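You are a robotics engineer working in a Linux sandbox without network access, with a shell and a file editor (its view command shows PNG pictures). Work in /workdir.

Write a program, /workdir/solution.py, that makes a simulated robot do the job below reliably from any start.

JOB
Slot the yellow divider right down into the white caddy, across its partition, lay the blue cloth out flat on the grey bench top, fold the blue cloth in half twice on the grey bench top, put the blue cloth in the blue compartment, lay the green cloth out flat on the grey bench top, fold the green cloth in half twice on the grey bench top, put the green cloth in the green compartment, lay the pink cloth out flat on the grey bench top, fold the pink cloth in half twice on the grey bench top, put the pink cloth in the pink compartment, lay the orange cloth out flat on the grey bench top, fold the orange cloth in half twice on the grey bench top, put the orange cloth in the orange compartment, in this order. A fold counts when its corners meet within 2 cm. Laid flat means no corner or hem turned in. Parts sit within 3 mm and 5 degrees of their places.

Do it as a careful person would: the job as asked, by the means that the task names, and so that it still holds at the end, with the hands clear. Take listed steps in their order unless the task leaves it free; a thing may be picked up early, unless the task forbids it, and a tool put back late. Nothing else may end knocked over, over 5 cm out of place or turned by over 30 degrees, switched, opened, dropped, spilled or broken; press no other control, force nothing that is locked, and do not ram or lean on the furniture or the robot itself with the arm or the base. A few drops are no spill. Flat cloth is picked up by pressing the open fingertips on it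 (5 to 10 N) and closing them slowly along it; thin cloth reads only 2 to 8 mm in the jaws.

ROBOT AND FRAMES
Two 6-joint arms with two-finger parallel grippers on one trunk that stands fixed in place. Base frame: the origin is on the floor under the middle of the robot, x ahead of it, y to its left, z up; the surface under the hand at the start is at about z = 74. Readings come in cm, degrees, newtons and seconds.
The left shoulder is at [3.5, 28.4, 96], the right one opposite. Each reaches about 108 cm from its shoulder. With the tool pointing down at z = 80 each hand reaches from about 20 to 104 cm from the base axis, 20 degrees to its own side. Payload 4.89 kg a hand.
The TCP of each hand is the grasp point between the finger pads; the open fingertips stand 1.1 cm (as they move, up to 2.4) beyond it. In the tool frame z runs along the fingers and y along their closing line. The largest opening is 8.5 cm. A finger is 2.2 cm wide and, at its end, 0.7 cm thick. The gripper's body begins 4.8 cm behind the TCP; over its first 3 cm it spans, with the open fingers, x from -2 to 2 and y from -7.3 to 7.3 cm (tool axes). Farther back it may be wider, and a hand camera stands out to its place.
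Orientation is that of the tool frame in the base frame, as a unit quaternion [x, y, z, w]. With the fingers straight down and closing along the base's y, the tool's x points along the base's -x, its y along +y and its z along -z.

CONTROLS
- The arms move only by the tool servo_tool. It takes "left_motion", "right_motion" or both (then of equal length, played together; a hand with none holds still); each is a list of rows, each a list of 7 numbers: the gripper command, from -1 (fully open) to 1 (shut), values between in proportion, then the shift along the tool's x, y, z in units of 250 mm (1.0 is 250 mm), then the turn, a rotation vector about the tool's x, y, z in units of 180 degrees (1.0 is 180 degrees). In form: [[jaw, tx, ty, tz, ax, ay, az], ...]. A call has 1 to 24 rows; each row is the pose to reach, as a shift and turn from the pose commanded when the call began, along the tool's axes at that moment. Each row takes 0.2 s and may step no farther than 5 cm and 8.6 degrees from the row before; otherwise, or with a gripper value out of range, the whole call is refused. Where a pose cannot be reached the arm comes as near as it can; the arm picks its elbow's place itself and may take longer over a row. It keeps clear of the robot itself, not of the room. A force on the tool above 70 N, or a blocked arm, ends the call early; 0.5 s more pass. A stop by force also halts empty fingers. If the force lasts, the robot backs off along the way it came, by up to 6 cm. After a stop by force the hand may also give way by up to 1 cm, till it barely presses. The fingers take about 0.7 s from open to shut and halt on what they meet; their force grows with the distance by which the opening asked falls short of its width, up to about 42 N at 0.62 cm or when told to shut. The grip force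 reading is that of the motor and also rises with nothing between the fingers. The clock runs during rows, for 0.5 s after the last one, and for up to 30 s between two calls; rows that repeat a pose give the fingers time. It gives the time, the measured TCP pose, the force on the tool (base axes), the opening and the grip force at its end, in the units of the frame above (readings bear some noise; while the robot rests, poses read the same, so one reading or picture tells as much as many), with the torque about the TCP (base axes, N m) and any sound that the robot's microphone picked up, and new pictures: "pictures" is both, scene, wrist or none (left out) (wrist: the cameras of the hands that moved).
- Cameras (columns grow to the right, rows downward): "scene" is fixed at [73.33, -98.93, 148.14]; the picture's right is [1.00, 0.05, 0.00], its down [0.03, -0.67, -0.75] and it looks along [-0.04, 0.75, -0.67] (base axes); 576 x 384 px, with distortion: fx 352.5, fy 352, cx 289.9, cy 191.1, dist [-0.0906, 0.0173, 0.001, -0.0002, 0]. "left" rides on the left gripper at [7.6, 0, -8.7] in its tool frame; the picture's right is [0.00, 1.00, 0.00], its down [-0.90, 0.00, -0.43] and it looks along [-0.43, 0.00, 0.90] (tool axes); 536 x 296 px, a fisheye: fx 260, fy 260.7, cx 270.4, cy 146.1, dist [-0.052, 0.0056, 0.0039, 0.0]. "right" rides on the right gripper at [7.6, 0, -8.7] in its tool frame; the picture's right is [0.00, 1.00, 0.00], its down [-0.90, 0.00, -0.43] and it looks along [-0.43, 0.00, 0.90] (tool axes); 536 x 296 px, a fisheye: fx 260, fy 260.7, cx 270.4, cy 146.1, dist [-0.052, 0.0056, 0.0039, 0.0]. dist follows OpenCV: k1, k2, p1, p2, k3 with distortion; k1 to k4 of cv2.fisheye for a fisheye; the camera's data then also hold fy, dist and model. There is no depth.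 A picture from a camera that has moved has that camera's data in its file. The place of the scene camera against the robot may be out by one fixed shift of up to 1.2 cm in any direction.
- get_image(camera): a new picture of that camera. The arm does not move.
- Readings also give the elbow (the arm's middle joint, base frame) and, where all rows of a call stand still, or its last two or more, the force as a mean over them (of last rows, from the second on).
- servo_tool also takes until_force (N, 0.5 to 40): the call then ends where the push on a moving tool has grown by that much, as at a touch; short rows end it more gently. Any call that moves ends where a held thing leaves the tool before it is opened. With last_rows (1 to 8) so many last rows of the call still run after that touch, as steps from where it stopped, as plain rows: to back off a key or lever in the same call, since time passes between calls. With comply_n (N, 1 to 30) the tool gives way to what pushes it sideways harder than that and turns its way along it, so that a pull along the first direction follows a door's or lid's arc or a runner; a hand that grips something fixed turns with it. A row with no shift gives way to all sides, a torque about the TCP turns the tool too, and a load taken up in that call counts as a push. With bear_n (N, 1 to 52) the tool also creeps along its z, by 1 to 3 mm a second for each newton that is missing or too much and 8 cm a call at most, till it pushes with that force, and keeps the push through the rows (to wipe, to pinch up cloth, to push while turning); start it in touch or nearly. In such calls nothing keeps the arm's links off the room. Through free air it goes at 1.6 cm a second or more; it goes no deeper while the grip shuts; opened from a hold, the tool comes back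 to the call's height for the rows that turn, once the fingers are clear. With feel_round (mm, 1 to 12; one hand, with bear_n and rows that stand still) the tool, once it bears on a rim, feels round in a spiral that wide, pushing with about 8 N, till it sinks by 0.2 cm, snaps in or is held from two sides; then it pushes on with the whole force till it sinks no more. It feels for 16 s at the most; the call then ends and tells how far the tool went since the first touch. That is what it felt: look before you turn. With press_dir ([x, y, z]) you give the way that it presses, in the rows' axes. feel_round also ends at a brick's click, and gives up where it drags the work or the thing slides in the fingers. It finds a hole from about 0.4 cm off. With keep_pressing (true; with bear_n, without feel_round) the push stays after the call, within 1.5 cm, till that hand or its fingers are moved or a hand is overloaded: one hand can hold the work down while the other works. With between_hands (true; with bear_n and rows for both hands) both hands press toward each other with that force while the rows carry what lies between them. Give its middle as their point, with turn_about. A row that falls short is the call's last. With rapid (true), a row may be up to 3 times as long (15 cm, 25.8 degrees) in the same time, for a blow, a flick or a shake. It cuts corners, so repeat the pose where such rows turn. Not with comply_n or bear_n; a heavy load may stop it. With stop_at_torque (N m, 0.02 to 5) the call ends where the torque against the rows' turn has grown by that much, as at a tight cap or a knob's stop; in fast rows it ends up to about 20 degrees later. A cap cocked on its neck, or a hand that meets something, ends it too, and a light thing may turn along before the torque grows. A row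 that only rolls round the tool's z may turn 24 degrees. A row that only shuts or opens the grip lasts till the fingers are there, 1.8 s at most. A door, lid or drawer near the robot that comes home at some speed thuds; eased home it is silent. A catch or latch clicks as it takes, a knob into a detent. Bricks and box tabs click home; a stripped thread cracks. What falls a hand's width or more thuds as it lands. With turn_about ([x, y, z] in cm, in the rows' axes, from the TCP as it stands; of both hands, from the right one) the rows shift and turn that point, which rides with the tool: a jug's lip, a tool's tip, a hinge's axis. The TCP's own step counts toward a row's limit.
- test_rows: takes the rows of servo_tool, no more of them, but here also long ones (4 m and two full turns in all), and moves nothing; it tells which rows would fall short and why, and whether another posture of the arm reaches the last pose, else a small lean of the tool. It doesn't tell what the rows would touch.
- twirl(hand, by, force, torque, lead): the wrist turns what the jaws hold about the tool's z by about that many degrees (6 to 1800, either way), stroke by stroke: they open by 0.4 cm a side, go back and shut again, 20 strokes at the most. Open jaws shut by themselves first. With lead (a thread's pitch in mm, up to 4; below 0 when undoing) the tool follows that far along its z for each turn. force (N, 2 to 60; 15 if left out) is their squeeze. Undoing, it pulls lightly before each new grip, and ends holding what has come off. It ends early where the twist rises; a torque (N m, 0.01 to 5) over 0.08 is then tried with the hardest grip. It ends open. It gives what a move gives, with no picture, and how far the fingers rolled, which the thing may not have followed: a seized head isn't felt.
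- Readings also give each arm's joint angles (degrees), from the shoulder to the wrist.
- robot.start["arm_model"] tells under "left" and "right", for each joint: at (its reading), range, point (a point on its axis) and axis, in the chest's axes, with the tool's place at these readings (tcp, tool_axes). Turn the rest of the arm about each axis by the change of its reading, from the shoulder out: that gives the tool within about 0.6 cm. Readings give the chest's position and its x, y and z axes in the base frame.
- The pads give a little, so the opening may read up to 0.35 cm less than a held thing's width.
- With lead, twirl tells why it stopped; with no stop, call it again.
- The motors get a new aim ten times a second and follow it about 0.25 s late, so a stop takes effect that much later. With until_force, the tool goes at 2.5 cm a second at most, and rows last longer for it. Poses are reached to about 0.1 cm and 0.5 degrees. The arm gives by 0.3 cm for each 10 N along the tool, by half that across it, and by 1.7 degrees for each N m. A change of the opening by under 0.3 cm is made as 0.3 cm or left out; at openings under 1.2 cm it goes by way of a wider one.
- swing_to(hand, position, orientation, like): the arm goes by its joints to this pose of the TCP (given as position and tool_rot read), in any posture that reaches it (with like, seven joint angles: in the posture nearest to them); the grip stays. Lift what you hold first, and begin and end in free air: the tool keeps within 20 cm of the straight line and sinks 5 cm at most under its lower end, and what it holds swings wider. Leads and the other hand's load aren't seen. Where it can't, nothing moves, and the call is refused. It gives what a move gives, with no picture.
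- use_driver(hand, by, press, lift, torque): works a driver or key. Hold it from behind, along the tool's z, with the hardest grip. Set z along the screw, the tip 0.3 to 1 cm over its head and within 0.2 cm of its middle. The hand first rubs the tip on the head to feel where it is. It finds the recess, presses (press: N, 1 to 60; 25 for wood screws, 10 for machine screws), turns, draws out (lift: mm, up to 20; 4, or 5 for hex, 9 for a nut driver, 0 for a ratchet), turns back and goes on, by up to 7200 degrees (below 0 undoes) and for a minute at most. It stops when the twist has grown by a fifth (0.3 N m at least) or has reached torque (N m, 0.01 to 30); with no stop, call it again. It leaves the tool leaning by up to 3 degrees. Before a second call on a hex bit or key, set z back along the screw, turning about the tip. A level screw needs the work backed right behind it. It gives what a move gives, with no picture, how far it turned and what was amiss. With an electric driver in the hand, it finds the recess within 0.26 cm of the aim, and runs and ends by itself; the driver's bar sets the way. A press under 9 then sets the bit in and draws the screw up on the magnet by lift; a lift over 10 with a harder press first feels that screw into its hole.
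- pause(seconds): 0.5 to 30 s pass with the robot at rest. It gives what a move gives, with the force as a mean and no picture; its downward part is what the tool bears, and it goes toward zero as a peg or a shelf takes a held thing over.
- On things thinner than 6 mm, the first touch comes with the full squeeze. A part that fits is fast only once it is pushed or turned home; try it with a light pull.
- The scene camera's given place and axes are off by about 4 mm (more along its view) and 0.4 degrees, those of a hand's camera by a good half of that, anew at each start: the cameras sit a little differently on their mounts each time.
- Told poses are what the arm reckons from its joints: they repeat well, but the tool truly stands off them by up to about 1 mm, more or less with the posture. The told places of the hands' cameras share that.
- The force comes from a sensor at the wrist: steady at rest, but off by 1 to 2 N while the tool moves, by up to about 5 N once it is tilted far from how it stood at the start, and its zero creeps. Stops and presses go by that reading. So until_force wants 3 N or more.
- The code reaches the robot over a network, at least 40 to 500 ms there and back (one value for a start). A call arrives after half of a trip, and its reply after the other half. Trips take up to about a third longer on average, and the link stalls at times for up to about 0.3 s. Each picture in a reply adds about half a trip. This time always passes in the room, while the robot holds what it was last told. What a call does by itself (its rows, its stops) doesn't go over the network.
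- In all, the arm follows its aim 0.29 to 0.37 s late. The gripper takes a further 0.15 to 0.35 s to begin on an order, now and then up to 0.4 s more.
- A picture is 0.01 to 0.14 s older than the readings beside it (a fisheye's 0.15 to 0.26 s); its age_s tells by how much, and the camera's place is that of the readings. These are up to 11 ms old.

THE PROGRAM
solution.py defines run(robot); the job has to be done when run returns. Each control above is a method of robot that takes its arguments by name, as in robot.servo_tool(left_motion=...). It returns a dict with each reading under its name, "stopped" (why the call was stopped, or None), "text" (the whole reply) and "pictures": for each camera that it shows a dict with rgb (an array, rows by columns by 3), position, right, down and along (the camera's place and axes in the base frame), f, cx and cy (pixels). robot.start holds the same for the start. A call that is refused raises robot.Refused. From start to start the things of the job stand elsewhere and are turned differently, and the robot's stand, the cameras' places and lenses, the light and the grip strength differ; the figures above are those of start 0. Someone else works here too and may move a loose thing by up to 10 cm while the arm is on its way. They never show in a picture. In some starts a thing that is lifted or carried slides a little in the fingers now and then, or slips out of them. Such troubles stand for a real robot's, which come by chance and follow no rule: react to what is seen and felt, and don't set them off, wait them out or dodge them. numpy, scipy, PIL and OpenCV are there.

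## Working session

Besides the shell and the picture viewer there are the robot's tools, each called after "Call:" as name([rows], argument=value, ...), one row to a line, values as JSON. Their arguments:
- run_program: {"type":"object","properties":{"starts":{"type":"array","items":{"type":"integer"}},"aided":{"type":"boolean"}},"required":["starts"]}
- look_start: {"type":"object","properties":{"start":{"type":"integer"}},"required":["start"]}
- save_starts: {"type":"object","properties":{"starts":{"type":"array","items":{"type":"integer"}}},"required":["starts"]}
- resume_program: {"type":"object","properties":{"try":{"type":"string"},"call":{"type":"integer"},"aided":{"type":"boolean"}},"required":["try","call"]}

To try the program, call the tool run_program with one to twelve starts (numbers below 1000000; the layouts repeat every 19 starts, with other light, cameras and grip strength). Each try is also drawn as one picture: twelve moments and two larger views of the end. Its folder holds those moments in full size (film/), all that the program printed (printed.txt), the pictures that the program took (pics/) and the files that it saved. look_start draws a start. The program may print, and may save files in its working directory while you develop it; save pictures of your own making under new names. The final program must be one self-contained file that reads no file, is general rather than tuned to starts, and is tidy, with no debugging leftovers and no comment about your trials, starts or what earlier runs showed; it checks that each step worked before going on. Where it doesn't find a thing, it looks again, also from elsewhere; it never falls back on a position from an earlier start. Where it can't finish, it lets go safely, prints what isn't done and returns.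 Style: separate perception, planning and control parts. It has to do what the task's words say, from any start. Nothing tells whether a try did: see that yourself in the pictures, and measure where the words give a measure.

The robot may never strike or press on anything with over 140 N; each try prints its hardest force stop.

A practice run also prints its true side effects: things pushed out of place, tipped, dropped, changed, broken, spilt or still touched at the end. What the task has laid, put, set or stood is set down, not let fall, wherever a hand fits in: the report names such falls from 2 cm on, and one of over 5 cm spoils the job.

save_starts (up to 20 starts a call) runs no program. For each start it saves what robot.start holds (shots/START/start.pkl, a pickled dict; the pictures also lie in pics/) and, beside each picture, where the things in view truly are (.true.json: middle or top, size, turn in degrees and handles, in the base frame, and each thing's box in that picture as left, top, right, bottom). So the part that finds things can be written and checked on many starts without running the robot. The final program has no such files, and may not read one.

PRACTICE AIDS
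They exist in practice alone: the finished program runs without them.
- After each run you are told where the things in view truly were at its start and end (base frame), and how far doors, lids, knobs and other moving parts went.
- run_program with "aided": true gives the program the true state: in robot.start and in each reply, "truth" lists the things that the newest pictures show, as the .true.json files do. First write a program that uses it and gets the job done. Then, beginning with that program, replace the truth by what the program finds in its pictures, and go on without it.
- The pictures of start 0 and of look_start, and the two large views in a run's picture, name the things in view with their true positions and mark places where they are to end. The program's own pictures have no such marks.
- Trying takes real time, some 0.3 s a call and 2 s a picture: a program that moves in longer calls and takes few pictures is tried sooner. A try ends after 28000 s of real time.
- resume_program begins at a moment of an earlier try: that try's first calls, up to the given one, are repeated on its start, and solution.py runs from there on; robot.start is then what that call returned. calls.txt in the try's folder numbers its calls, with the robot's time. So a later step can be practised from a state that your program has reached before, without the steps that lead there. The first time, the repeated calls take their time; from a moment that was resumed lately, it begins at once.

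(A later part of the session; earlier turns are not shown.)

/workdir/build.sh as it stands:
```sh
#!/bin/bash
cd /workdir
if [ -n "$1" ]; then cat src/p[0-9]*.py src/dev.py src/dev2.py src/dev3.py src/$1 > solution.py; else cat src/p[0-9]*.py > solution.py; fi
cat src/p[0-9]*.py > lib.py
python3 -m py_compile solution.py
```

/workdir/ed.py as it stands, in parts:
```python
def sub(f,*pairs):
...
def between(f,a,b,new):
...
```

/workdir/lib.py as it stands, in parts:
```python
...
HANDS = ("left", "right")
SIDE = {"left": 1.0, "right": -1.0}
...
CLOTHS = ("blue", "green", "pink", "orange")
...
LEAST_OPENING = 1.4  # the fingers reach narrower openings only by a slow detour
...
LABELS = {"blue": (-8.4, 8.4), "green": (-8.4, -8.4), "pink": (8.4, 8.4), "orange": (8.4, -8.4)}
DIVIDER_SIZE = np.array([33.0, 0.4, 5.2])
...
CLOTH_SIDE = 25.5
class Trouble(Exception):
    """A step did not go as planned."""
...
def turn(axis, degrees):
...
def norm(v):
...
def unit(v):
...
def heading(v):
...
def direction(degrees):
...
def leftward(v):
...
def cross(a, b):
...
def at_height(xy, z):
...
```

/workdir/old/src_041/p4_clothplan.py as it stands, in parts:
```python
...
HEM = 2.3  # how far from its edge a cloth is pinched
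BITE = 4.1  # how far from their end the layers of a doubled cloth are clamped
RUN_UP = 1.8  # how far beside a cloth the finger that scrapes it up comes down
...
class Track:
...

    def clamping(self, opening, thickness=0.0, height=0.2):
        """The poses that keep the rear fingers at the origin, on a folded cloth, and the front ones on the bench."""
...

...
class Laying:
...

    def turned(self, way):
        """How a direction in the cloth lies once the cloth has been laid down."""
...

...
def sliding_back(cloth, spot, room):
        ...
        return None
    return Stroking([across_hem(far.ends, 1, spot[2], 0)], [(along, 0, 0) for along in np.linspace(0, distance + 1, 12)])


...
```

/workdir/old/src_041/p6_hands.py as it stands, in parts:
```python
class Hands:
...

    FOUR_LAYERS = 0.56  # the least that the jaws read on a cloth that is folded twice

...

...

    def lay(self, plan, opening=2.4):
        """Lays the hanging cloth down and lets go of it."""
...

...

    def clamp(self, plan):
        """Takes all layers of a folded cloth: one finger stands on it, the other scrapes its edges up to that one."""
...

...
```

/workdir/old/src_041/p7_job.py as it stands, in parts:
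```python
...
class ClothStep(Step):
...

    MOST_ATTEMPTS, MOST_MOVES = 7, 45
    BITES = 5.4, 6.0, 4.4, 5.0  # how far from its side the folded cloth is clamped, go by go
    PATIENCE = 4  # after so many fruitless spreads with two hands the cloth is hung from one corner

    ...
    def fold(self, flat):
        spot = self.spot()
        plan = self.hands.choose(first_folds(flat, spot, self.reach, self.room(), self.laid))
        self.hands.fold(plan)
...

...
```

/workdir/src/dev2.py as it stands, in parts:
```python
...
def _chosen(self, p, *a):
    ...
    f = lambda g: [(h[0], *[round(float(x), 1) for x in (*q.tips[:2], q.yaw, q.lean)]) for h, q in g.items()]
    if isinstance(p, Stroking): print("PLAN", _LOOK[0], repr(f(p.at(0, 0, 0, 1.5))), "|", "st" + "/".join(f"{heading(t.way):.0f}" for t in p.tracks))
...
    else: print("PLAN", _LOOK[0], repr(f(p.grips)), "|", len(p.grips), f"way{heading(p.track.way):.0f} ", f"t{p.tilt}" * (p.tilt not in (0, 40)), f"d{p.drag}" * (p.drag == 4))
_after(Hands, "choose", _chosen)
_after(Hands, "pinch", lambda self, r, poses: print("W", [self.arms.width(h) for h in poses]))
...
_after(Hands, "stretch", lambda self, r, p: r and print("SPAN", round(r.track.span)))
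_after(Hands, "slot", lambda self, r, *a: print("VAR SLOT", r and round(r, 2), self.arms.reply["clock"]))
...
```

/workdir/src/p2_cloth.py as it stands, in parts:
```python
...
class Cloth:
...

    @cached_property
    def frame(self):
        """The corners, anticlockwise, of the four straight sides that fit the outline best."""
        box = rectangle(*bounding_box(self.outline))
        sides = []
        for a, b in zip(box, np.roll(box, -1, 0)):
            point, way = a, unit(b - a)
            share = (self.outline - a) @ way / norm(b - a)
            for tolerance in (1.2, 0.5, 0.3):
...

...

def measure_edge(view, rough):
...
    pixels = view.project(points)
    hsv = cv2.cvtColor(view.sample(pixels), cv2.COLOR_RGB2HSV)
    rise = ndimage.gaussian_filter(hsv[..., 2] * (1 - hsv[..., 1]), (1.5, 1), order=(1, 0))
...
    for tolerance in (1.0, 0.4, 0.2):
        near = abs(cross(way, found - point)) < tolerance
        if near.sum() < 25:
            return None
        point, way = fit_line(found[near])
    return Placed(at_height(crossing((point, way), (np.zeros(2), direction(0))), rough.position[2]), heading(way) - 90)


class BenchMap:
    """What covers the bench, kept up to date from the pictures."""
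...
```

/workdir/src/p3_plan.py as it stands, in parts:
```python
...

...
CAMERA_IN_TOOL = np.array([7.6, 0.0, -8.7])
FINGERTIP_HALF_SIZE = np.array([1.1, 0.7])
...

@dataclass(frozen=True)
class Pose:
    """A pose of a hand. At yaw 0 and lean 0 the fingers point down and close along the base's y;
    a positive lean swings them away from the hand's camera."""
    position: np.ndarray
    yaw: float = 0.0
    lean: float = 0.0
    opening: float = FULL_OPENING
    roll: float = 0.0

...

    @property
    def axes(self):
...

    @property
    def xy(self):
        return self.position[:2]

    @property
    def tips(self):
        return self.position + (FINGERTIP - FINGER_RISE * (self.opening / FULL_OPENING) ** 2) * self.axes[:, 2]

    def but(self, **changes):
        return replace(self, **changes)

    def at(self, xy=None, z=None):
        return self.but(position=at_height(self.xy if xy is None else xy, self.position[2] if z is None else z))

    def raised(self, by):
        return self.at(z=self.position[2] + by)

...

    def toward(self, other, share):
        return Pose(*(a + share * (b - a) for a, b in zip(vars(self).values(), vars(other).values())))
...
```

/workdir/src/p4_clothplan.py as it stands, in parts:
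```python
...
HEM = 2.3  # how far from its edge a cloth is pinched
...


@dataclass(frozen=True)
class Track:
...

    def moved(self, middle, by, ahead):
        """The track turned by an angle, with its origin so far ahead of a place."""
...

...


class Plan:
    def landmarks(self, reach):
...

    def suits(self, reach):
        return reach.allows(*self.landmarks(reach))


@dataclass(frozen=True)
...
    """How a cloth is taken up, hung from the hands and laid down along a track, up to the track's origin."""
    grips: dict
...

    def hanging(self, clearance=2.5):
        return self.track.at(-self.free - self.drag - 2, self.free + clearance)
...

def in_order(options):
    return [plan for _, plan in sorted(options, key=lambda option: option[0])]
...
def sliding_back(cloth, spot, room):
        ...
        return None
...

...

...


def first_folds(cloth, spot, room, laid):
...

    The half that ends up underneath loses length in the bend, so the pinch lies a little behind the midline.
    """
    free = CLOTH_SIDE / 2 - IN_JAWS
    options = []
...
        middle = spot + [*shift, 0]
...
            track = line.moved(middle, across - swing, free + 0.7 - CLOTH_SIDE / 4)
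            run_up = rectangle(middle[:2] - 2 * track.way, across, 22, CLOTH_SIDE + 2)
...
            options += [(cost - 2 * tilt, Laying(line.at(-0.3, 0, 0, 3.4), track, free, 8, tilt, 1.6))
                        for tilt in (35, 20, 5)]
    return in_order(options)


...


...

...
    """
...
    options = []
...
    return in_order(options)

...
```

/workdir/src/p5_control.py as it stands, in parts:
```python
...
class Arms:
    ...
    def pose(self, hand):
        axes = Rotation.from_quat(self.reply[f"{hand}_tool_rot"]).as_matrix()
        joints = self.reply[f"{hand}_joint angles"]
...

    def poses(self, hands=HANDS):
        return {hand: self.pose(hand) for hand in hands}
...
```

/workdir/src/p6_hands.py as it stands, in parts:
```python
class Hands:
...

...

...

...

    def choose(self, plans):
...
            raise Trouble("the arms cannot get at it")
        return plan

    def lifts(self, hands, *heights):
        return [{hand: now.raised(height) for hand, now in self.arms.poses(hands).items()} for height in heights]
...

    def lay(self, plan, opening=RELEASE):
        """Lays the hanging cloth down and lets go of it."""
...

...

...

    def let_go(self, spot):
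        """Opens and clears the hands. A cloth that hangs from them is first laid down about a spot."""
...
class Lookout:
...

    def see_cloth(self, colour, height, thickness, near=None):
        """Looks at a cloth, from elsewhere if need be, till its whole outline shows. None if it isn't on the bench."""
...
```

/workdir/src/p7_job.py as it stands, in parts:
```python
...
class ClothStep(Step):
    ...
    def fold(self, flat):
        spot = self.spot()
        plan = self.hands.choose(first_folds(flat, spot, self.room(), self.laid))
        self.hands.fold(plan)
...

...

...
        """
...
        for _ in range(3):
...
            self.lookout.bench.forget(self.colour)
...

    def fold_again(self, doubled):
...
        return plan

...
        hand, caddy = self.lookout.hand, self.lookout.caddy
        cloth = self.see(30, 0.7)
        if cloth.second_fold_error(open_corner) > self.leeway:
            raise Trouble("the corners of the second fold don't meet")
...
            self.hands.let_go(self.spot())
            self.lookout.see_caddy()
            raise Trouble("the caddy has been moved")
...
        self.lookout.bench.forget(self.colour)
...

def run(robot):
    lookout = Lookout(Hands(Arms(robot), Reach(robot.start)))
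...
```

View /workdir/v/a.png

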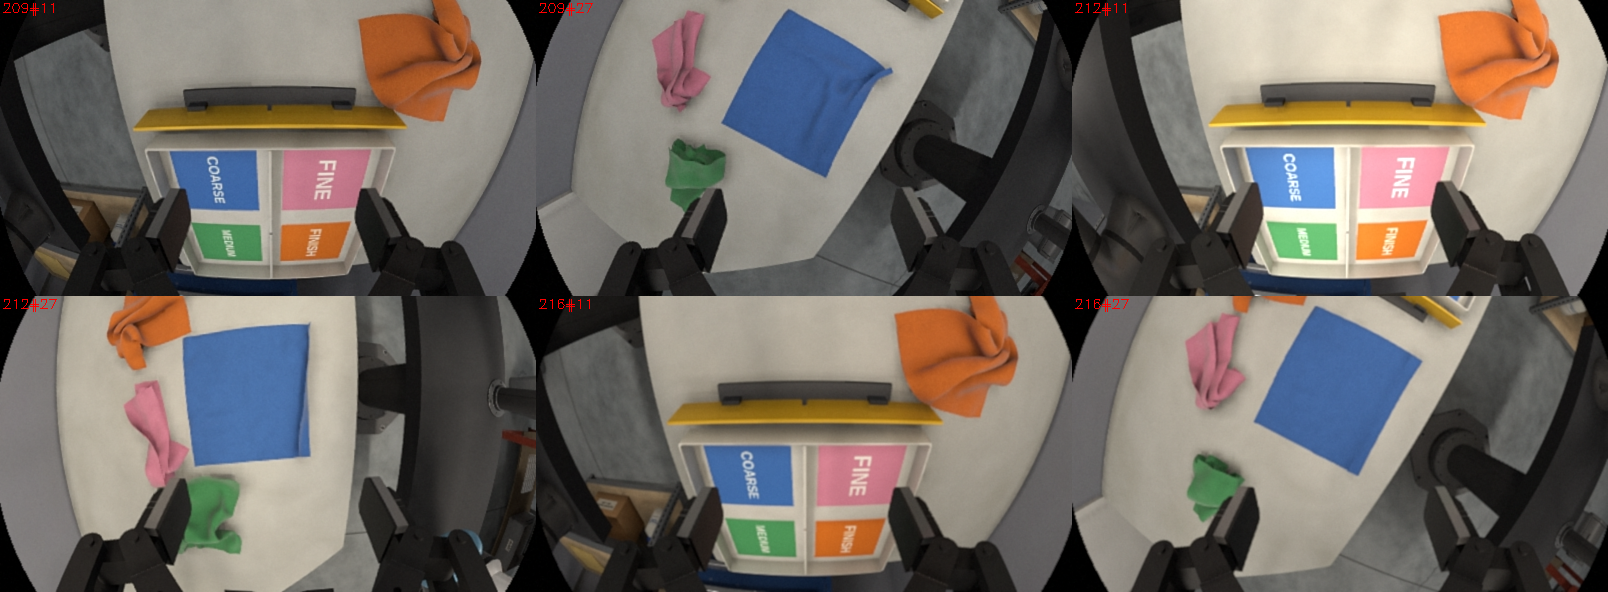

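```bash
cd /workdir && cat ed.py && cat > /tmp/ed1.py <<'E'
from ed import *
sub('src/p2_cloth.py',('''class BenchMap:''','''def measure_edge(view, rough):
    """The bench's edge, from the steepest fall in brightness about a rough guess, or None. Its x axis points inward."""
    grid = np.stack(np.meshgrid(np.arange(-4, 4.01, 0.1), np.arange(-25, 25.01, 0.5), indexing="ij"), -1)
    points = rough.to_base(at_height(grid, 0))
    pixels = view.project(points)
    hsv = cv2.cvtColor(view.sample(pixels), cv2.COLOR_RGB2HSV)
    rise = ndimage.gaussian_filter(hsv[..., 2] * (1 - hsv[..., 1]), (1.5, 1), order=(1, 0))
    bare = (view.sees(pixels) & ~view.behind_fingers(pixels)).all(0) & (hsv[-25:, :, 1].mean(0) < 0.12)
    found = points[rise.argmax(0), np.arange(len(bare)), :2][bare]
    point, way = np.median(found, 0) if len(found) else 0, direction(rough.yaw + 90)
    for tolerance in (1.0, 0.4, 0.2):
        near = abs(cross(way, found - point)) < tolerance
        if near.sum() < 25:
            return None
        point, way = fit_line(found[near])
    return Placed(at_height(crossing((point, way), (np.zeros(2), direction(0))), rough.position[2]), heading(way) - 90)


class BenchMap:'''))
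sub('src/p3_plan.py',('''    def toward(self, other, share):''','''    def spun(self, by):
        """The pose turned about the hand's own axis."""
        return Pose.of(self.position, self.axes @ turn("z", -by), self.yaw + by, self.opening)

    def toward(self, other, share):'''),('''    @property
    def axes(self):
        return turn("ZYX", [self.yaw, -self.lean, self.roll]) @ np.diag([-1.0, 1.0, -1.0])
''','''    @classmethod
    def of(cls, position, axes, rough_yaw, opening):
        yaw, pitch, roll = Rotation.from_matrix(axes @ POINTING_DOWN).as_euler("ZYX", degrees=True)
        return cls(np.array(position, float), wrap(yaw, about=rough_yaw), -pitch, opening, roll)

    @property
    def axes(self):
        return turn("ZYX", [self.yaw, -self.lean, self.roll]) @ POINTING_DOWN
'''),('''CAMERA_IN_TOOL = ''','''POINTING_DOWN = np.diag([-1.0, 1.0, -1.0])
CAMERA_IN_TOOL = '''))
between('src/p5_control.py','''        yaw, pitch, roll = Rotation.from_matrix''','''    def poses(self''','''        joints = self.reply[f"{hand}_joint angles"]
        return Pose.of(self.reply[f"{hand}_position"], axes, SIDE[hand] * (joints[-1] - joints[0]), self.opening[hand])

''')
f='src/p4_clothplan.py'
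between(f,'BITE = 4.1','''@dataclass(frozen=True)
class Track''','''OVERHANG = 3.2  # how far a folded cloth is slid out over the bench's edge, so that a finger gets under it
OFF_EDGE = 1.9  # how far from the edge the middle of a finger passes along it


''')
between(f,'    def clamping(self','    def moved(self','')
between(f,'''@dataclass(frozen=True)
class Laying''','''    """How a cloth is taken up, hung''','''def abreast(tracks, along, height, tilt, opening=0.0):
    """The poses of hands that each follow a track of their own."""
    return {hand: pose for track in tracks for hand, pose in track.at(along, height, tilt, opening).items()}


class Plan:
    def landmarks(self, reach):
        """The stages by which to judge whether the arms can carry the plan out."""
        raise NotImplementedError

    def suits(self, reach):
        return reach.allows(*self.landmarks(reach))


@dataclass(frozen=True)
class Laying(Plan):
''')
between(f,'    def turned(self, way)','    def hanging(self','')
between(f,'''@dataclass(frozen=True)
class ClampedLaying''','def in_order','''@dataclass(frozen=True)
class Stroking(Plan):
    """How the hands go along tracks while they press on a cloth."""
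    tracks: list
    course: list  # row by row: how far along, the tilt and the opening

    def at(self, height, along, tilt, opening):
        return abreast(self.tracks, along, height, tilt, opening)

    def approach(self):
        along, tilt, opening = self.course[0]
        return [self.at(0.2 + above, along - 0.6 * above, tilt, opening) for above in (1.5, 0.5, 0)]

    def push(self):
        return [self.at(0.2, *row) for row in (self.course[0], *self.course, self.course[-1])]

    def landmarks(self, reach):
        return [self.at(7, *self.course[0]), self.at(0, *self.course[0]), self.at(0, *self.course[-1])]


@dataclass(frozen=True)
class Sliding(Plan):
    """How a hand presses its open fingertips on a folded cloth, turns it and slides it over the bench."""
    hand: str
    first: Pose
    last: Pose

    def approach(self):
        return [{self.hand: self.first.raised(above)} for above in (1.5, 0.5, 0)]

    def push(self):
        turned = self.last.but(position=(self.first.position + self.last.position) / 2)
        shares = np.linspace(0, 1, 3 + int(norm(self.last.xy - turned.xy) / 1.3))
        return [{self.hand: a.toward(b, share)} for a, b in ((self.first, turned), (turned, self.last)) for share in shares]

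    def landmarks(self, reach):
        return [{self.hand: pose} for pose in (self.first.raised(7), self.first, self.last, self.last.raised(7))]


@dataclass(frozen=True)
class Clamping(Plan):
    """How the hands reach under the corners that overhang the bench's edge, and clamp all layers there.

    Each hand's track begins where its fingertips are to hold the cloth, and leads out of the cloth.
    """
    tracks: list
    tilt: float

    def approach(self):
        return abreast(self.tracks, 3.6, 1.0, self.tilt - 10, 6.0)

    def entry(self):
        return [abreast(self.tracks, 3.6, -3.6, self.tilt - 10, 6.0), abreast(self.tracks, -0.9, -3.6, self.tilt, 6.0)]

    def closing(self):
        return [abreast(self.tracks, -0.15 * opening, -0.3 - 0.55 * opening, self.tilt, opening)
                for opening in (4.8, 3.6, 2.5, LEAST_OPENING, 0, 0, 0)]

    def landmarks(self, reach):
        return [self.approach(), *self.entry(), *self.ascent(), *self.descent(), self.retreat()]


@dataclass(frozen=True)
class Flipping(Clamping):
    """Turns one end of a doubled cloth over, on a slack arc, onto the other end."""
    goals: list  # the hands' tracks at the other end

    def on_arc(self, share, height, spin, along=0.0, opening=0.0):
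        poses = {}
        for track, goal in zip(self.tracks, self.goals):
            (hand,), radius = track.yaws, norm(goal.origin - track.origin) / 2
            first, last = (way.at(along - 0.6 * height, height * radius, tilt, opening)[hand]
                           for way, tilt in ((track, self.tilt), (goal, 52)))
            poses[hand] = first.toward(last, share).spun(SIDE[hand] * spin)
        return poses

    def ascent(self):
        return [self.on_arc(*point) for point in ((0.05, 0.25, 22), (0.14, 0.5, 45), (0.4, 0.88, 75), (0.5, 1.0, 95))]

    def descent(self):
        return [self.on_arc(*point) for point in ((0.72, 0.7, 122), (0.9, 0.35, 147), (1, 0.125, 168))]

    def retreat(self):
        return self.on_arc(1, 0.2, 168, 4, RELEASE)


@dataclass(frozen=True)
class Stowing(Clamping):
    """Hangs a folded cloth from its four own corners, carries it over the caddy's walls and lays it down."""
    goal: Track  # leads from the middle of the compartment toward the corner that the clamp ends in

    FREE = 15.0  # how far the cloth hangs below the fingertips

    def ascent(self):
        clear = self.FREE + DIVIDER_SIZE[2] + 2.5
        return [abreast(self.tracks, -2, 5, 45), abreast(self.tracks, -7, 13, 25), abreast(self.tracks, -7, clear, 25),
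                self.goal.at(-5.5, clear, 25)]

    def descent(self):
        return [self.goal.at(*point) for point in ((-5.5, self.FREE + 0.5, 25), (-3.5, self.FREE - 1.7, 25),
                                                   (0.5, self.FREE - 4.5, 28), (6.6, 3.8, 32), (5.6, 1.9, 32))]

    def retreat(self):
        return self.goal.at(8.6, 5.5, 32, RELEASE)


''')
sub(f,('''OFF_EDGE = 1.9 ''','''RELEASE = 2.4  # the opening that lets go of a folded cloth
OFF_EDGE = 1.9 '''),
('''    return Stroking([across_hem(far.ends, 1, spot[2], 0)], [(along, 0, 0) for along in np.linspace(0, distance + 1, 12)])''',
'''    yaws = {hand: heading(far.outward) - 90 * SIDE[hand] for hand in HANDS}
    track = Track(at_height(far.ends.mean(0) - 4 * far.outward, spot[2]), far.outward, yaws, 1, CLOTH_SIDE - 5)
    return Stroking([track], [(along, 0, 0) for along in np.linspace(0, distance + 1, 12)])'''))
s=open(f).read(); s=s[:s.index('def first_folds')]+'''ACROSS = (-60, -30, 0, 30, 60)


def first_folds(cloth, spot, room, laid):
    """The ways to lift the flat cloth by its midline and lay it down doubled.

    The half that ends up underneath loses length in the bend, so the pinch lies a little behind the midline.
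    """
    free = CLOTH_SIDE / 2 - IN_JAWS
    options = []
    for across, *shift in itertools.product(ACROSS, (0, -2.5, 2.5), (0, -5, 5)):
        middle = spot + [*shift, 0]
        bed = rectangle(middle, across, CLOTH_SIDE / 2 + 4, CLOTH_SIDE + 4)
        for line, swing in midlines(cloth.frame, spot[2], 1.9):
            track = line.moved(middle, across - swing, free + 0.7 - CLOTH_SIDE / 4)
            run_up = rectangle(middle[:2] - 2 * track.way, across, 22, CLOTH_SIDE + 2)
            cost = (abs(swing) + abs(across - swing) / 4 - abs(across) / 2 + 60 * (line.way @ laid)
                    + norm(shift) + room.crowding(run_up) + 3 * room.crowding(bed))
            options += [(cost - 2 * tilt, Laying(line.at(-0.3, 0, 0, 3.4), track, free, 8, tilt, 1.6))
                        for tilt in (35, 20, 5)]
    return in_order(options)


def lie_of(frame, z):
    """The middle of a frame's first side, facing the opposite side."""
    return Placed(at_height(frame[:2].mean(0), z), heading(frame[2:].mean(0) - frame[:2].mean(0)))


def berths(frame, edge, room, wings):
    """The places, the roomiest first, at which a frame's first side overhangs the bench's edge.

    The hands need 'wings' of room to either side of its far end.
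    """
    corners = lie_of(frame, 0).to_own(at_height(frame, 0))
    options = []
    for along in np.arange(-10, 20.1, 2.5):
        berth = edge.to_base(corners + [-OVERHANG, along, 0])[:, :2]
        crowding = room.crowding(berth) + room.crowding(rectangle(berth[2:].mean(0), edge.yaw, 8, 2 * wings))
        options.append((crowding + abs(along), berth))
    return in_order(options)


def unbent(frame, berth):
    """The frame of a cloth that lies about a berth, with its corners in that order and its overhang straightened."""
    frame = min((np.roll(frame, k, 0) for k in range(4)), key=lambda rolled: norm(rolled - berth).sum())
    return np.vstack([frame[:1:-1] + unit(frame[:2] - frame[:1:-1]) * norm(berth[:2] - berth[:1:-1])[:, None], frame[2:]])


def slidings(frame, berth, reach, leading):
    """The ways to slide a folded cloth to a berth. The fingers stand along a long cloth, and across a square one."""
    lie, goal = lie_of(frame, reach.bench_z), lie_of(berth, reach.bench_z)
    is_long = norm(frame[2] - frame[1]) > 0.75 * CLOTH_SIDE
    inward, yaw, opening, thickness = (CLOTH_SIDE / 2, 90, 8.0, 0.4) if is_long else (OVERHANG + 4.5, 0, 6.0, 0.7)
    options = []
    for hand, half, laps in itertools.product(HANDS, (0, 180), (0, -1, 1)):
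        by = wrap(goal.yaw - lie.yaw) + 360 * laps
        midway = wrap(lie.yaw + yaw + half + by / 2, about=reach.bearing(hand, lie.position))
        first, last = (touching(place.to_base([inward, 0, 0]), reach.bench_z + thickness, midway + share * by, opening)
                       for place, share in ((lie, -0.5), (goal, 0.5)))
        options.append((2 * abs(by) + abs(midway) + 100 * (hand != leading), Sliding(hand, first, last)))
    return in_order(options)


def clamp_track(hand, place, way, z):
    """The track of a hand that lies on its side, with its camera toward the robot."""
    return Track(at_height(place, z), way, {hand: wrap(heading(way) - 90 * SIDE[hand])})


def second_folds(frame, edge):
    """The ways to turn the overhanging end of a doubled cloth over onto the other one."""
    tracks, goals = [], []
    for hand, near, far in zip(HANDS, frame[:2], frame[:1:-1]):
        ahead = unit(far - near)
        outward = SIDE[hand] * leftward(ahead)
        margin = -edge.to_own(at_height(near, 0))[0] - OFF_EDGE
        tracks.append(clamp_track(hand, near + margin * ahead - HEM * outward, unit(outward - ahead / 9), edge.position[2]))
        goals.append(clamp_track(hand, far - margin * ahead - HEM * outward, unit(outward + ahead / 9), edge.position[2]))
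    return [Flipping(tracks, tilt, goals) for tilt in (60, 50)]


def stowings(frame, edge, hand, caddy, colour, reach):
    """The ways to take a folded cloth by the overhanging corner on a hand's side and lay it in its compartment.

    That corner ends by the caddy's outer wall, which is lower than the divider.
    """
    label = np.array(LABELS[colour])
    middle = caddy.to_base([*label, 0])
    k = HANDS.index(hand)
    depth = -edge.to_own(at_height(frame[k], 0))[0] - 1.3
    place = frame[k] + depth * unit(frame[3 - k] - frame[k]) + HEM * unit(frame[1 - k] - frame[k])
    for slant, tilt, end in itertools.product((50, 60, 70), (58, 48), (-1, 1)):
        track = clamp_track(hand, place, -direction(edge.yaw - SIDE[hand] * slant), edge.position[2])
        yaw = wrap(caddy.yaw + heading([end, np.sign(label[1])]) - 90 * SIDE[hand], about=reach.bearing(hand, middle))
        yield Stowing([track], tilt, track.moved(middle, yaw - track.yaws[hand], 0))


'''
open(f,'w').write(s)
f='src/p6_hands.py'
between(f,'    def clamp(self, plan)','    def let_go','''    def clamp(self, plan, layers):
        """Clamps overhanging corners, which have to be so many layers thick, and lifts them."""
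        self.travel(plan.approach())
        self.arms.follow(plan.entry(), step=0.5, until_force=8)
        self.arms.follow(plan.closing())
        self.check_hold(plan.approach(), (layers - 0.5) * self.LAYER)
        self.arms.follow(plan.ascent(), step=2.7)

    def put_down(self, plan):
        """Lays the clamped cloth down and draws the fingers out."""
        self.check_hold(plan.retreat())
        self.arms.follow(plan.descent(), step=2)
        self.arms.open(plan.retreat(), RELEASE)
        self.arms.move([plan.retreat()], step=1)

''')
sub(f,('''    FOUR_LAYERS = 0.56  # the least that the jaws read on a cloth that is folded twice''','''    LAYER = 0.02  # what the jaws read for each layer of cloth'''),
('def lay(self, plan, opening=2.4)','def lay(self, plan, opening=RELEASE)'),
('''    def see_cloth(self''','''    @cached_property
    def edge(self):
        """The bench's near edge."""
        rough = Placed(np.array([self.bench.near_edge(), 0.0, self.z]), 0.0)
        views = (self.look_down(rough.to_base([4, along, 0])[:2], 30) for along in (0, 15))
        return self.search("bench's edge", lambda view: measure_edge(view, rough), views)[0]

    def see_cloth(self'''))
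f='src/p7_job.py'
between(f,'    def fold_again(self','def run(robot)','''    def slide_out(self, frame, wings, planner):
        """Slides a folded cloth till its frame's first side overhangs the bench's edge, at a place that suits a planner.

        Gives the planner's plan for the cloth as it then lies.
        """
        edge = self.lookout.edge
        berth = next((berth for berth in berths(frame, edge, self.room(), wings) if self.hands.find(planner(berth))), None)
        if berth is None:
            raise Trouble("the arms cannot work at the bench's edge")
        for _ in range(3):
            self.hands.stroke(self.hands.choose(slidings(frame, berth, self.reach, self.lookout.hand)))
            self.lookout.bench.forget(self.colour)
            self.near = berth.mean(0)
            frame = unbent(self.see(38, 0.4).frame, berth)
            if (abs(frame - berth)[:2] < [0.6, 2.0]).all():
                return self.hands.choose(planner(frame))
        raise Trouble("it would not slide to the bench's edge")

    def fold_again(self, doubled):
        """Gives the direction in which the cloth's four own corners then lie."""
        frames = [np.roll(doubled.frame, -k, 0) for k in np.argsort(doubled.sides)[:2]]
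        plan = self.slide_out(min(frames, key=lambda frame: frame[:2, 0].sum()), 21,
                              lambda frame: second_folds(frame, self.lookout.edge))
        self.hands.clamp(plan, 2)
        self.hands.put_down(plan)
        return plan

    def stow(self, open_corner):
        hand, caddy = self.lookout.hand, self.lookout.caddy
        cloth = self.see(30, 0.7)
        if cloth.second_fold_error(open_corner) > self.leeway:
            raise Trouble("the corners of the second fold don't meet")
        frame = np.roll(cloth.frame, HANDS.index(hand) - np.argmax(cloth.frame @ open_corner), 0)
        plan = self.slide_out(frame, 10, lambda frame: stowings(frame, self.lookout.edge, hand, caddy, self.colour, self.reach))
        self.hands.clamp(plan, 4)
        if not label_in_place(self.arms.look(hand), caddy, self.colour):
            self.hands.let_go(self.spot())
            self.lookout.see_caddy()
            raise Trouble("the caddy has been moved")
        self.hands.put_down(plan)
        self.lookout.bench.forget(self.colour)
        self.lookout.bare_labels.discard(self.colour)
        view = self.lookout.look_down(plan.goal.origin[:2], 30)
        if stowing_error(view, caddy, self.colour, plan.goal.way) > 2 * self.leeway:
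            self.take_out()
            raise Trouble("it did not stay folded in its compartment")


''')
sub(f,('first_folds(flat, spot, self.reach, self.room(), self.laid)','first_folds(flat, spot, self.room(), self.laid)'),
('''    BITES = 5.4, 6.0, 4.4, 5.0  # how far from its side the folded cloth is clamped, go by go
''',''))
between('src/p6_hands.py','    def choose(self, plans)','    def lifts(self','''    def find(self, plans):
        """The first of some plans that the arms can carry out, or None."""
        likely = itertools.islice((plan for plan in plans if plan.suits(self.reach)), 40)
        return next((plan for plan in likely if self.arms.can_follow(self.route(*plan.landmarks(self.reach)))), None)

    def choose(self, plans):
        plan = self.find(plans)
        if plan is None:
            raise Trouble("the arms cannot get at it")
        return plan

''')
between('src/dev2.py','    if isinstance(p, Stroking)','_after(Hands, "stretch"','''    if isinstance(p, Stroking): print("PLAN", _LOOK[0], repr(f(p.at(0, 0, 0, 1.5))), "|", "st" + "/".join(f"{heading(t.way):.0f}" for t in p.tracks))
    elif isinstance(p, Sliding): print("PLAN", _LOOK[0], repr(f({p.hand: p.first})), "|", f"slide{p.last.yaw - p.first.yaw:.0f}")
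    elif isinstance(p, Clamping): print("PLAN", _LOOK[0], repr(f(p.closing()[-1])), "|", f"clamp{p.tilt}/{heading(p.tracks[-1].way):.0f}")
    else: print("PLAN", _LOOK[0], repr(f(p.grips)), "|", len(p.grips), f"way{heading(p.track.way):.0f} ", f"t{p.tilt}" * (p.tilt not in (0, 40)), f"d{p.drag}" * (p.drag == 4))
_after(Hands, "choose", _chosen)
_after(Hands, "pinch", lambda self, r, poses: print("W", [self.arms.width(h) for h in poses]))
_after(Hands, "clamp", lambda self, r, c, *a: print("W", [self.arms.width(h) for h in c.approach()]))
''')
E
PYTHONPATH=.:$PYTHONPATH python3 /tmp/ed1.py && cat > src/e30.py <<'E'
def run(robot):
    robot = Spy(robot); H = Hands(Arms(robot), Reach(robot.start)); A, R = H.arms, H.reach
    H.travel(R.with_rests({}, A.poses()))
    why = {}
    def test(plan):
        st = H.route(*plan.landmarks(R)); paths = A.paths(st, 100, 120); n = len(next(iter(paths.values())))
        try: r = robot.test_rows(**A.rows({h: p[:24] for h, p in paths.items()}))
        except robot.Refused as e: why[str(e)[:150]] = 1; return "REF"
        bad = [h[0] + ":" + str(r[f"{h} hand would fall short"])[:14].replace(" ", "") for h in HANDS if f"{h} hand would fall short" in r]
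        for h in HANDS:
            if f"{h} hand would fall short" in r: why.setdefault(str(r[f"{h} hand would fall short"])[-40:], r["text"][:420])
        return ("+" if plan.suits(R) else "-") + ("/".join(bad) + f"of{n}" if bad else "ok")
    try:
      for xe in (27.5, 32.5, 37.5, 47.5):
        edge = Placed(np.array([xe, 0, 74.]), 0)
        fr = lambda L, y: np.roll(rectangle([xe - 3.2 + L / 2, y], 0, L, 12.8), -1, 0)
        for k in (0, 1): print("RES flip", xe, k, *[f"{y}{test(second_folds(fr(25.5, y), edge)[k])}" for y in (-5, 0, 5, 10, 15)])
        caddy = Placed(np.array([xe + 21.5, -42 - 10 * (xe > 45), 74.45]), 0)
        for k in (0, 2, 4, 6): print("RES stow", xe, k, *[f"{y}{test(list(stowings(fr(12.8, y), edge, 'right', caddy, 'blue', R))[k])}" for y in (-5, 0, 5, 12)])
        print("RES goal", xe, *[f"{c}{test(list(stowings(fr(12.8, 5), edge, 'right', caddy, c, R))[k])}" for c in CLOTHS for k in (10, 11)])
    except Exception: print("RES", _tb.format_exc()[-500:].replace("\n", " "))
    for k, v in list(why.items())[:6]: print("WHY", k if v == 1 else v.replace("\n", " | "))
E
./build.sh e30.py && python3 mock.py 0 && grep -h "^RES" /tmp/mock/log.txt | cut -c1-200
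```

```text
def sub(f,*pairs):
    s=open(f).read()
    for a,b in pairs:
        assert a in s,(f,a); s=s.replace(a,b)
    open(f,'w').write(s)
def between(f,a,b,new):
    s=open(f).read(); i=s.index(a); j=s.index(b,i) if b else len(s); open(f,'w').write(s[:i]+new+s[j:])
clock 2.9
RES flip 27.5 0 -5-ok 0-ok 5-ok 10-ok 15-ok
RES flip 27.5 1 -5-ok 0-ok 5-ok 10-ok 15-ok
RES stow 27.5 0 -5-ok 0-ok 5-ok 12-ok
RES stow 27.5 2 -5-ok 0-ok 5-ok 12-ok
RES stow 27.5 4 -5-ok 0-ok 5-ok 12-ok
RES stow 27.5 6 -5-ok 0-ok 5-ok 12-ok
RES goal 27.5 blue-ok blue-ok green-ok green-ok pink-ok pink-ok orange-ok orange-ok
RES flip 32.5 0 -5-ok 0-ok 5-ok 10-ok 15-ok
RES flip 32.5 1 -5-ok 0-ok 5-ok 10-ok 15-ok
RES stow 32.5 0 -5-ok 0-ok 5-ok 12-ok
RES stow 32.5 2 -5-ok 0-ok 5-ok 12-ok
RES stow 32.5 4 -5-ok 0-ok 5-ok 12-ok
RES stow 32.5 6 -5-ok 0-ok 5-ok 12-ok
RES goal 32.5 blue+ok blue+ok green+ok green+ok pink+ok pink+ok orange+ok orange+ok
RES flip 37.5 0 -5-ok 0-ok 5-ok 10-ok 15-ok
RES flip 37.5 1 -5-ok 0-ok 5-ok 10-ok 15-ok
RES stow 37.5 0 -5-ok 0-ok 5-ok 12-ok
RES stow 37.5 2 -5+ok 0+ok 5+ok 12+ok
RES stow 37.5 4 -5+ok 0+ok 5+ok 12+ok
RES stow 37.5 6 -5+ok 0+ok 5+ok 12+ok
RES goal 37.5 blue+ok blue+ok green+ok green+ok pink+ok pink+ok orange+ok orange+ok
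RES flip 47.5 0 -5-ok 0-ok 5-ok 10-ok 15-ok
RES flip 47.5 1 -5-ok 0-ok 5-ok 10-ok 15-ok
RES stow 47.5 0 -5+ok 0+ok 5+ok 12+ok
RES stow 47.5 2 -5+ok 0+ok 5+ok 12+ok
RES stow 47.5 4 -5+ok 0+ok 5+ok 12+ok
RES stow 47.5 6 -5+ok 0+ok 5+ok 12+ok
RES goal 47.5 blue+ok blue+ok green+ok green+ok pink+ok pink+ok orange+ok orange-ok
```

```bash
cd /workdir && cat > t23.py <<'E'
from rp import *
np.set_printoptions(precision=1,suppress=True)
R=Reach(pickle.load(open('shots/0/start.pkl','rb')))
xe=42.5; edge = Placed(np.array([xe, 0, 74.]), 0)
fr = lambda L, y: np.roll(rectangle([xe - 3.2 + L / 2, y], 0, L, 12.8), -1, 0)
p=second_folds(fr(25.5,5),edge)[0]
for st in p.landmarks(R):
    print(*[(q.tips-[xe,5,74],round(q.yaw),round(q.lean),round(q.roll),round(R.bearing(h,R.wrist(q))),int(R.reaches(h,q))) for h,q in st.items()],round(R.gap(st),1))
E
python3 t23.py | sed 's/array//g'
```

```text
(([-2.3,  7.7,  3.8]), 6, 0, -50, 7, 1) (([-2.3, -7.7,  3.8]), -6, 0, 50, 11, 1) 10.2
(([-2.3,  7.7, -0.8]), 6, 0, -50, 7, 1) (([-2.3, -7.7, -0.8]), -6, 0, 50, 11, 1) 10.2
(([-1.8,  3.2, -0.4]), 6, 0, -60, 4, 1) (([-1.8, -3.2, -0.4]), -6, 0, 60, 13, 1) 2.4
(([-0.7,  3.9,  3.5]), 17, -19, -58, 6, 1) (([-0.7, -3.9,  3.5]), -17, -19, 58, 11, 1) 8.0
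(([1.3, 3.8, 6.3]), 32, -37, -50, 5, 1) (([ 1.3, -3.8,  6.3]), -32, -37, 50, 11, 1) 7.7
(([ 7.3,  3.6, 10.7]), 65, -54, -22, 3, 1) (([ 7.3, -3.6, 10.7]), -65, -54, 22, 10, 1) 7.1
(([ 9.5,  3.5, 12. ]), 99, -56, 7, 2, 1) (([ 9.5, -3.5, 12. ]), -99, -56, -7, 10, 1) 7.0
(([14.6,  3.7,  8.6]), 134, -43, 36, 2, 1) (([14.6, -3.7,  8.6]), -134, -43, -36, 9, 1) 7.2
(([18.7,  3.9,  4.6]), 153, -26, 48, 1, 1) (([18.7, -3.9,  4.6]), -153, -26, -48, 8, 1) 7.6
(([21.,  4.,  2.]), 166, -9, 51, 1, 1) (([21., -4.,  2.]), -166, -9, -51, 8, 0) 7.8
(([21.4,  8. ,  3.8]), 166, -9, 51, 5, 1) (([21.4, -8. ,  3.8]), -166, -9, -51, 5, 0) 14.1
```

```bash
cd /workdir && python3 - <<'E'
import sys; sys.path.insert(0,'.')
from ed import *
sub('src/p4_clothplan.py',('((0.72, 0.7, 122), (0.9, 0.35, 147), (1, 0.125, 168))','((0.72, 0.7, 120), (0.9, 0.35, 140), (1, 0.12, 150))'),('(1, 0.2, 168, 4, RELEASE)','(1, 0.15, 150, 4, RELEASE)'))
E
./build.sh e30.py && python3 t23.py | sed 's/array//g' | tail -2
```

```text
(([21. ,  4. ,  1.9]), 154, -23, 48, 1, 1) (([21. , -4. ,  1.9]), -154, -23, -48, 8, 1) 7.8
(([21.4,  8. ,  3.2]), 154, -23, 48, 5, 1) (([21.4, -8. ,  3.2]), -154, -23, -48, 5, 1) 14.4
```

Call:
run_program(starts=[212], aided=true)

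```text
start 212: the program ran to its end; ended at 47 s after 137 calls; force stops 0; side effects: none; picture: runs/042_start212/film.png
truly, at the start (base frame, cm): yellow divider middle [49.0, -21.0, 77.2], turned -90.0 degrees; blue cloth middle [39.7, 20.2, 75.8], its own corners [[44.8, 21.9, 74.1], [37.1, 24.3, 74.1], [30.1, 11.2, 74.3], [50.0, 14.9, 74.1]], 36% lying open; grey bench top top [55.0, -12.7, 74.0], turned -90.0 degrees; blue compartment top [40.6, -33.6, 74.4], turned -90.0 degrees; green cloth middle [60.5, 28.4, 75.6], its own corners [[64.4, 20.8, 74.1], [68.2, 32.6, 75.7], [51.0, 37.6, 74.1], [49.9, 19.9, 76.7]], 46% lying open; green compartment top [40.6, -50.4, 74.4], turned -90.0 degrees; pink cloth middle [67.0, 11.4, 75.5], its own corners [[63.3, 19.5, 74.1], [63.6, 12.1, 74.1], [72.3, -0.1, 74.1], [75.3, 4.7, 74.8]], 24% lying open; pink compartment top [57.4, -33.6, 74.4], turned -90.0 degrees; orange cloth middle [71.2, -12.5, 75.5], its own corners [[69.2, -3.4, 74.1], [75.4, -11.4, 74.1], [76.0, -22.7, 74.5], [59.4, -9.6, 74.1]], 38% lying open; orange compartment top [57.4, -50.4, 74.4], turned -90.0 degrees; white cloth caddy middle [49.0, -42.0, 76.0], turned -90.0 degrees; divider stand middle [49.0, -21.0, 75.1], turned -90.0 degrees
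truly, at the end (base frame, cm): yellow divider middle [49.0, -21.0, 77.2], turned -90.0 degrees; blue cloth middle [39.7, 20.2, 75.8], its own corners [[44.8, 21.9, 74.1], [37.1, 24.3, 74.1], [30.1, 11.2, 74.3], [50.0, 14.9, 74.1]], 36% lying open; grey bench top top [55.0, -12.7, 74.0], turned -90.0 degrees; blue compartment top [40.6, -33.6, 74.4], turned -90.0 degrees; green cloth middle [60.5, 28.4, 75.6], its own corners [[64.4, 20.8, 74.1], [68.2, 32.6, 75.7], [51.0, 37.6, 74.1], [49.9, 19.9, 76.7]], 46% lying open; green compartment top [40.6, -50.4, 74.4], turned -90.0 degrees; pink cloth middle [67.0, 11.4, 75.5], its own corners [[63.3, 19.5, 74.1], [63.6, 12.1, 74.1], [72.3, -0.1, 74.1], [75.3, 4.7, 74.8]], 24% lying open; pink compartment top [57.4, -33.6, 74.4], turned -90.0 degrees; orange cloth middle [71.2, -12.5, 75.5], its own corners [[69.2, -3.4, 74.1], [75.4, -11.4, 74.1], [76.0, -22.7, 74.5], [59.4, -9.6, 74.1]], 38% lying open; orange compartment top [57.4, -50.4, 74.4], turned -90.0 degrees; white cloth caddy middle [49.0, -42.0, 76.0], turned -90.0 degrees; divider stand middle [49.0, -21.0, 75.1], turned -90.0 degrees
```

```bash
cd /workdir; grep -hE "^(RES|WHY)" runs/042_*/log.txt | cut -c1-520
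```

```text
RES flip 27.5 0 -5+l:row2,3,4,5/r:row2,3,4,5of13 0+l:row2,3,4,5/r:row2,3,4,5of13 5+l:row2,3,4,5/r:row2,3,4,5of13 10-l:row2,3,4,5/r:row4,5,6,7of13 15-l:row2,3,4,5/r:row4,5,6,7of13
RES flip 27.5 1 -5-l:row4,5(row/r:row2,3,4,5of13 0-l:row2,3,4,5/r:row2,3,4,5of13 5-l:row2,3,4,5/r:row4,5(rowof13 10-l:row2,3,4,5/r:row4,5,6(rof13 15-l:row2,3,4,5/r:row4,5,6(rof13
RES stow 27.5 0 -5-r:row2,3,4,5of15 0-r:row2,3,4,5of15 5-r:row2,3,4,5of15 12-r:row2,3,4,5of15
RES stow 27.5 2 -5-r:row2,3,4,5of15 0-r:row2,3,4,5of15 5-r:row2,3,4,5of15 12-r:row3,4,5(rof15
RES stow 27.5 4 -5-r:row2,3,4,5of15 0-r:row2,3,4,5of15 5-r:row2,3,4,5of15 12-r:row2,3,4,5of15
RES stow 27.5 6 -5-r:row2,3,4,5of15 0-r:row2,3,4,5of15 5-r:row2,3,4,5of15 12-r:row4,5(rowof15
RES goal 27.5 blue-r:row2,3,4,5of15 blue-r:row2,3,4,5of16 green-r:row2,3,4,5of15 green-r:row2,3,4,5of15 pink-r:row2,3,4,5of15 pink-r:row2,3,4,5of16 orange-r:row2,3,4,5of15 orange-r:row2,3,4,5of15
RES flip 32.5 0 -5+l:row5,6(row/r:row2,3,4,5of13 0+l:row2,3,4,5/r:row2,3,4,5of13 5+l:row2,3,4,5/r:row5,6(rowof13 10-l:row2,3,4,5/r:row5,6(rowof13 15-l:row2,3,4,5/r:row5(row5:of13
RES flip 32.5 1 -5-r:row2,3,4,5of13 0-ok 5-l:row2,3,4,5of13 10-l:row2,3,4,5of13 15-l:row2,3,4,5of13
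RES stow 32.5 0 -5-r:row2,3,4,5of15 0-r:row2,3,4,5of15 5-r:row2,3,4,5of15 12-r:row4,5,6(rof15
RES stow 32.5 2 -5-r:row2,3,4,5of15 0-r:row2,3,4,5of15 5-r:row5(row5:of15 12-r:row5(row5:of15
RES stow 32.5 4 -5-r:row2,3,4,5of15 0-r:row2,3,4,5of15 5-r:row2,3,4,5of15 12-r:row4,5,6(rof15
RES stow 32.5 6 -5-r:row2,3,4,5of15 0-r:row2,3,4,5of15 5-r:row5(row5:of15 12-r:row5(row5:of15
RES goal 32.5 blue+r:row5(row5:of15 blue+r:row5(row5:of16 green+r:row5(row5:of15 green+r:row5(row5:of15 pink+r:row5(row5:of15 pink+r:row5(row5:of16 orange+r:row5(row5:of15 orange+r:row5(row5:of15
RES flip 37.5 0 -5+r:row5(row5:of13 0+ok 5+l:row5(row5:of13 10-l:row3,4,5,6of13 15-l:row3,4,5,6of13
RES flip 37.5 1 -5-ok 0-ok 5-ok 10-ok 15-l:row3,4,5(rof13
RES stow 37.5 0 -5-r:row2,3,4,5of15 0-r:row2,3,4,5of15 5-r:row4,5,6(rof15 12-r:row4,5,6(rof15
RES stow 37.5 2 -5+r:row2,3,4,5of15 0+r:row5(row5:of15 5+r:row5(row5:of15 12+r:row5(row5:of15
RES stow 37.5 4 -5+r:row2,3,4,5of15 0+r:row2,3,4,5of15 5+r:row4,5(rowof15 12+r:row4,5(rowof15
RES stow 37.5 6 -5+r:row2,3,4,5of15 0+r:row5(row5:of15 5+r:row5(row5:of15 12+ok
RES goal 37.5 blue+ok blue+ok green+ok green+ok pink+ok pink+ok orange+ok orange+ok
RES flip 47.5 0 -5+ok 0+ok 5+ok 10-ok 15-ok
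RES flip 47.5 1 -5-ok 0-ok 5-ok 10-ok 15-ok
RES stow 47.5 0 -5+ok 0+ok 5+ok 12+ok
RES stow 47.5 2 -5+ok 0+ok 5+ok 12+ok
RES stow 47.5 4 -5+ok 0+ok 5+ok 12+ok
RES stow 47.5 6 -5+ok 0+ok 5+ok 12+ok
RES goal 47.5 blue+ok blue+ok green+ok green+ok pink+ok pink+ok orange+ok orange-r:row13,15(roof15
WHY left hand would fall short: row 2, 3, 4, 5, 6, 7 (row 2: the arm would meet the robot's body; short by 11.5 cm and 10.0 degrees; another posture of the arm reaches the last pose) | right hand would fall short: row 2, 3, 4, 5, 6, 7, 8 (row 2: the arm would meet the robot's body; short by 12.7 cm and 14.0 degrees; another posture of the arm reaches the last pose)
WHY right hand would fall short: row 13, 15 (row 13: joint 3 at its end (1 is at the shoulder); short by 1.9 cm and 1.0 degrees; no clear posture reaches the last pose from here; it does with the tool turned by [-21.0, -21.0, 0.0] degrees about the base axes)
```

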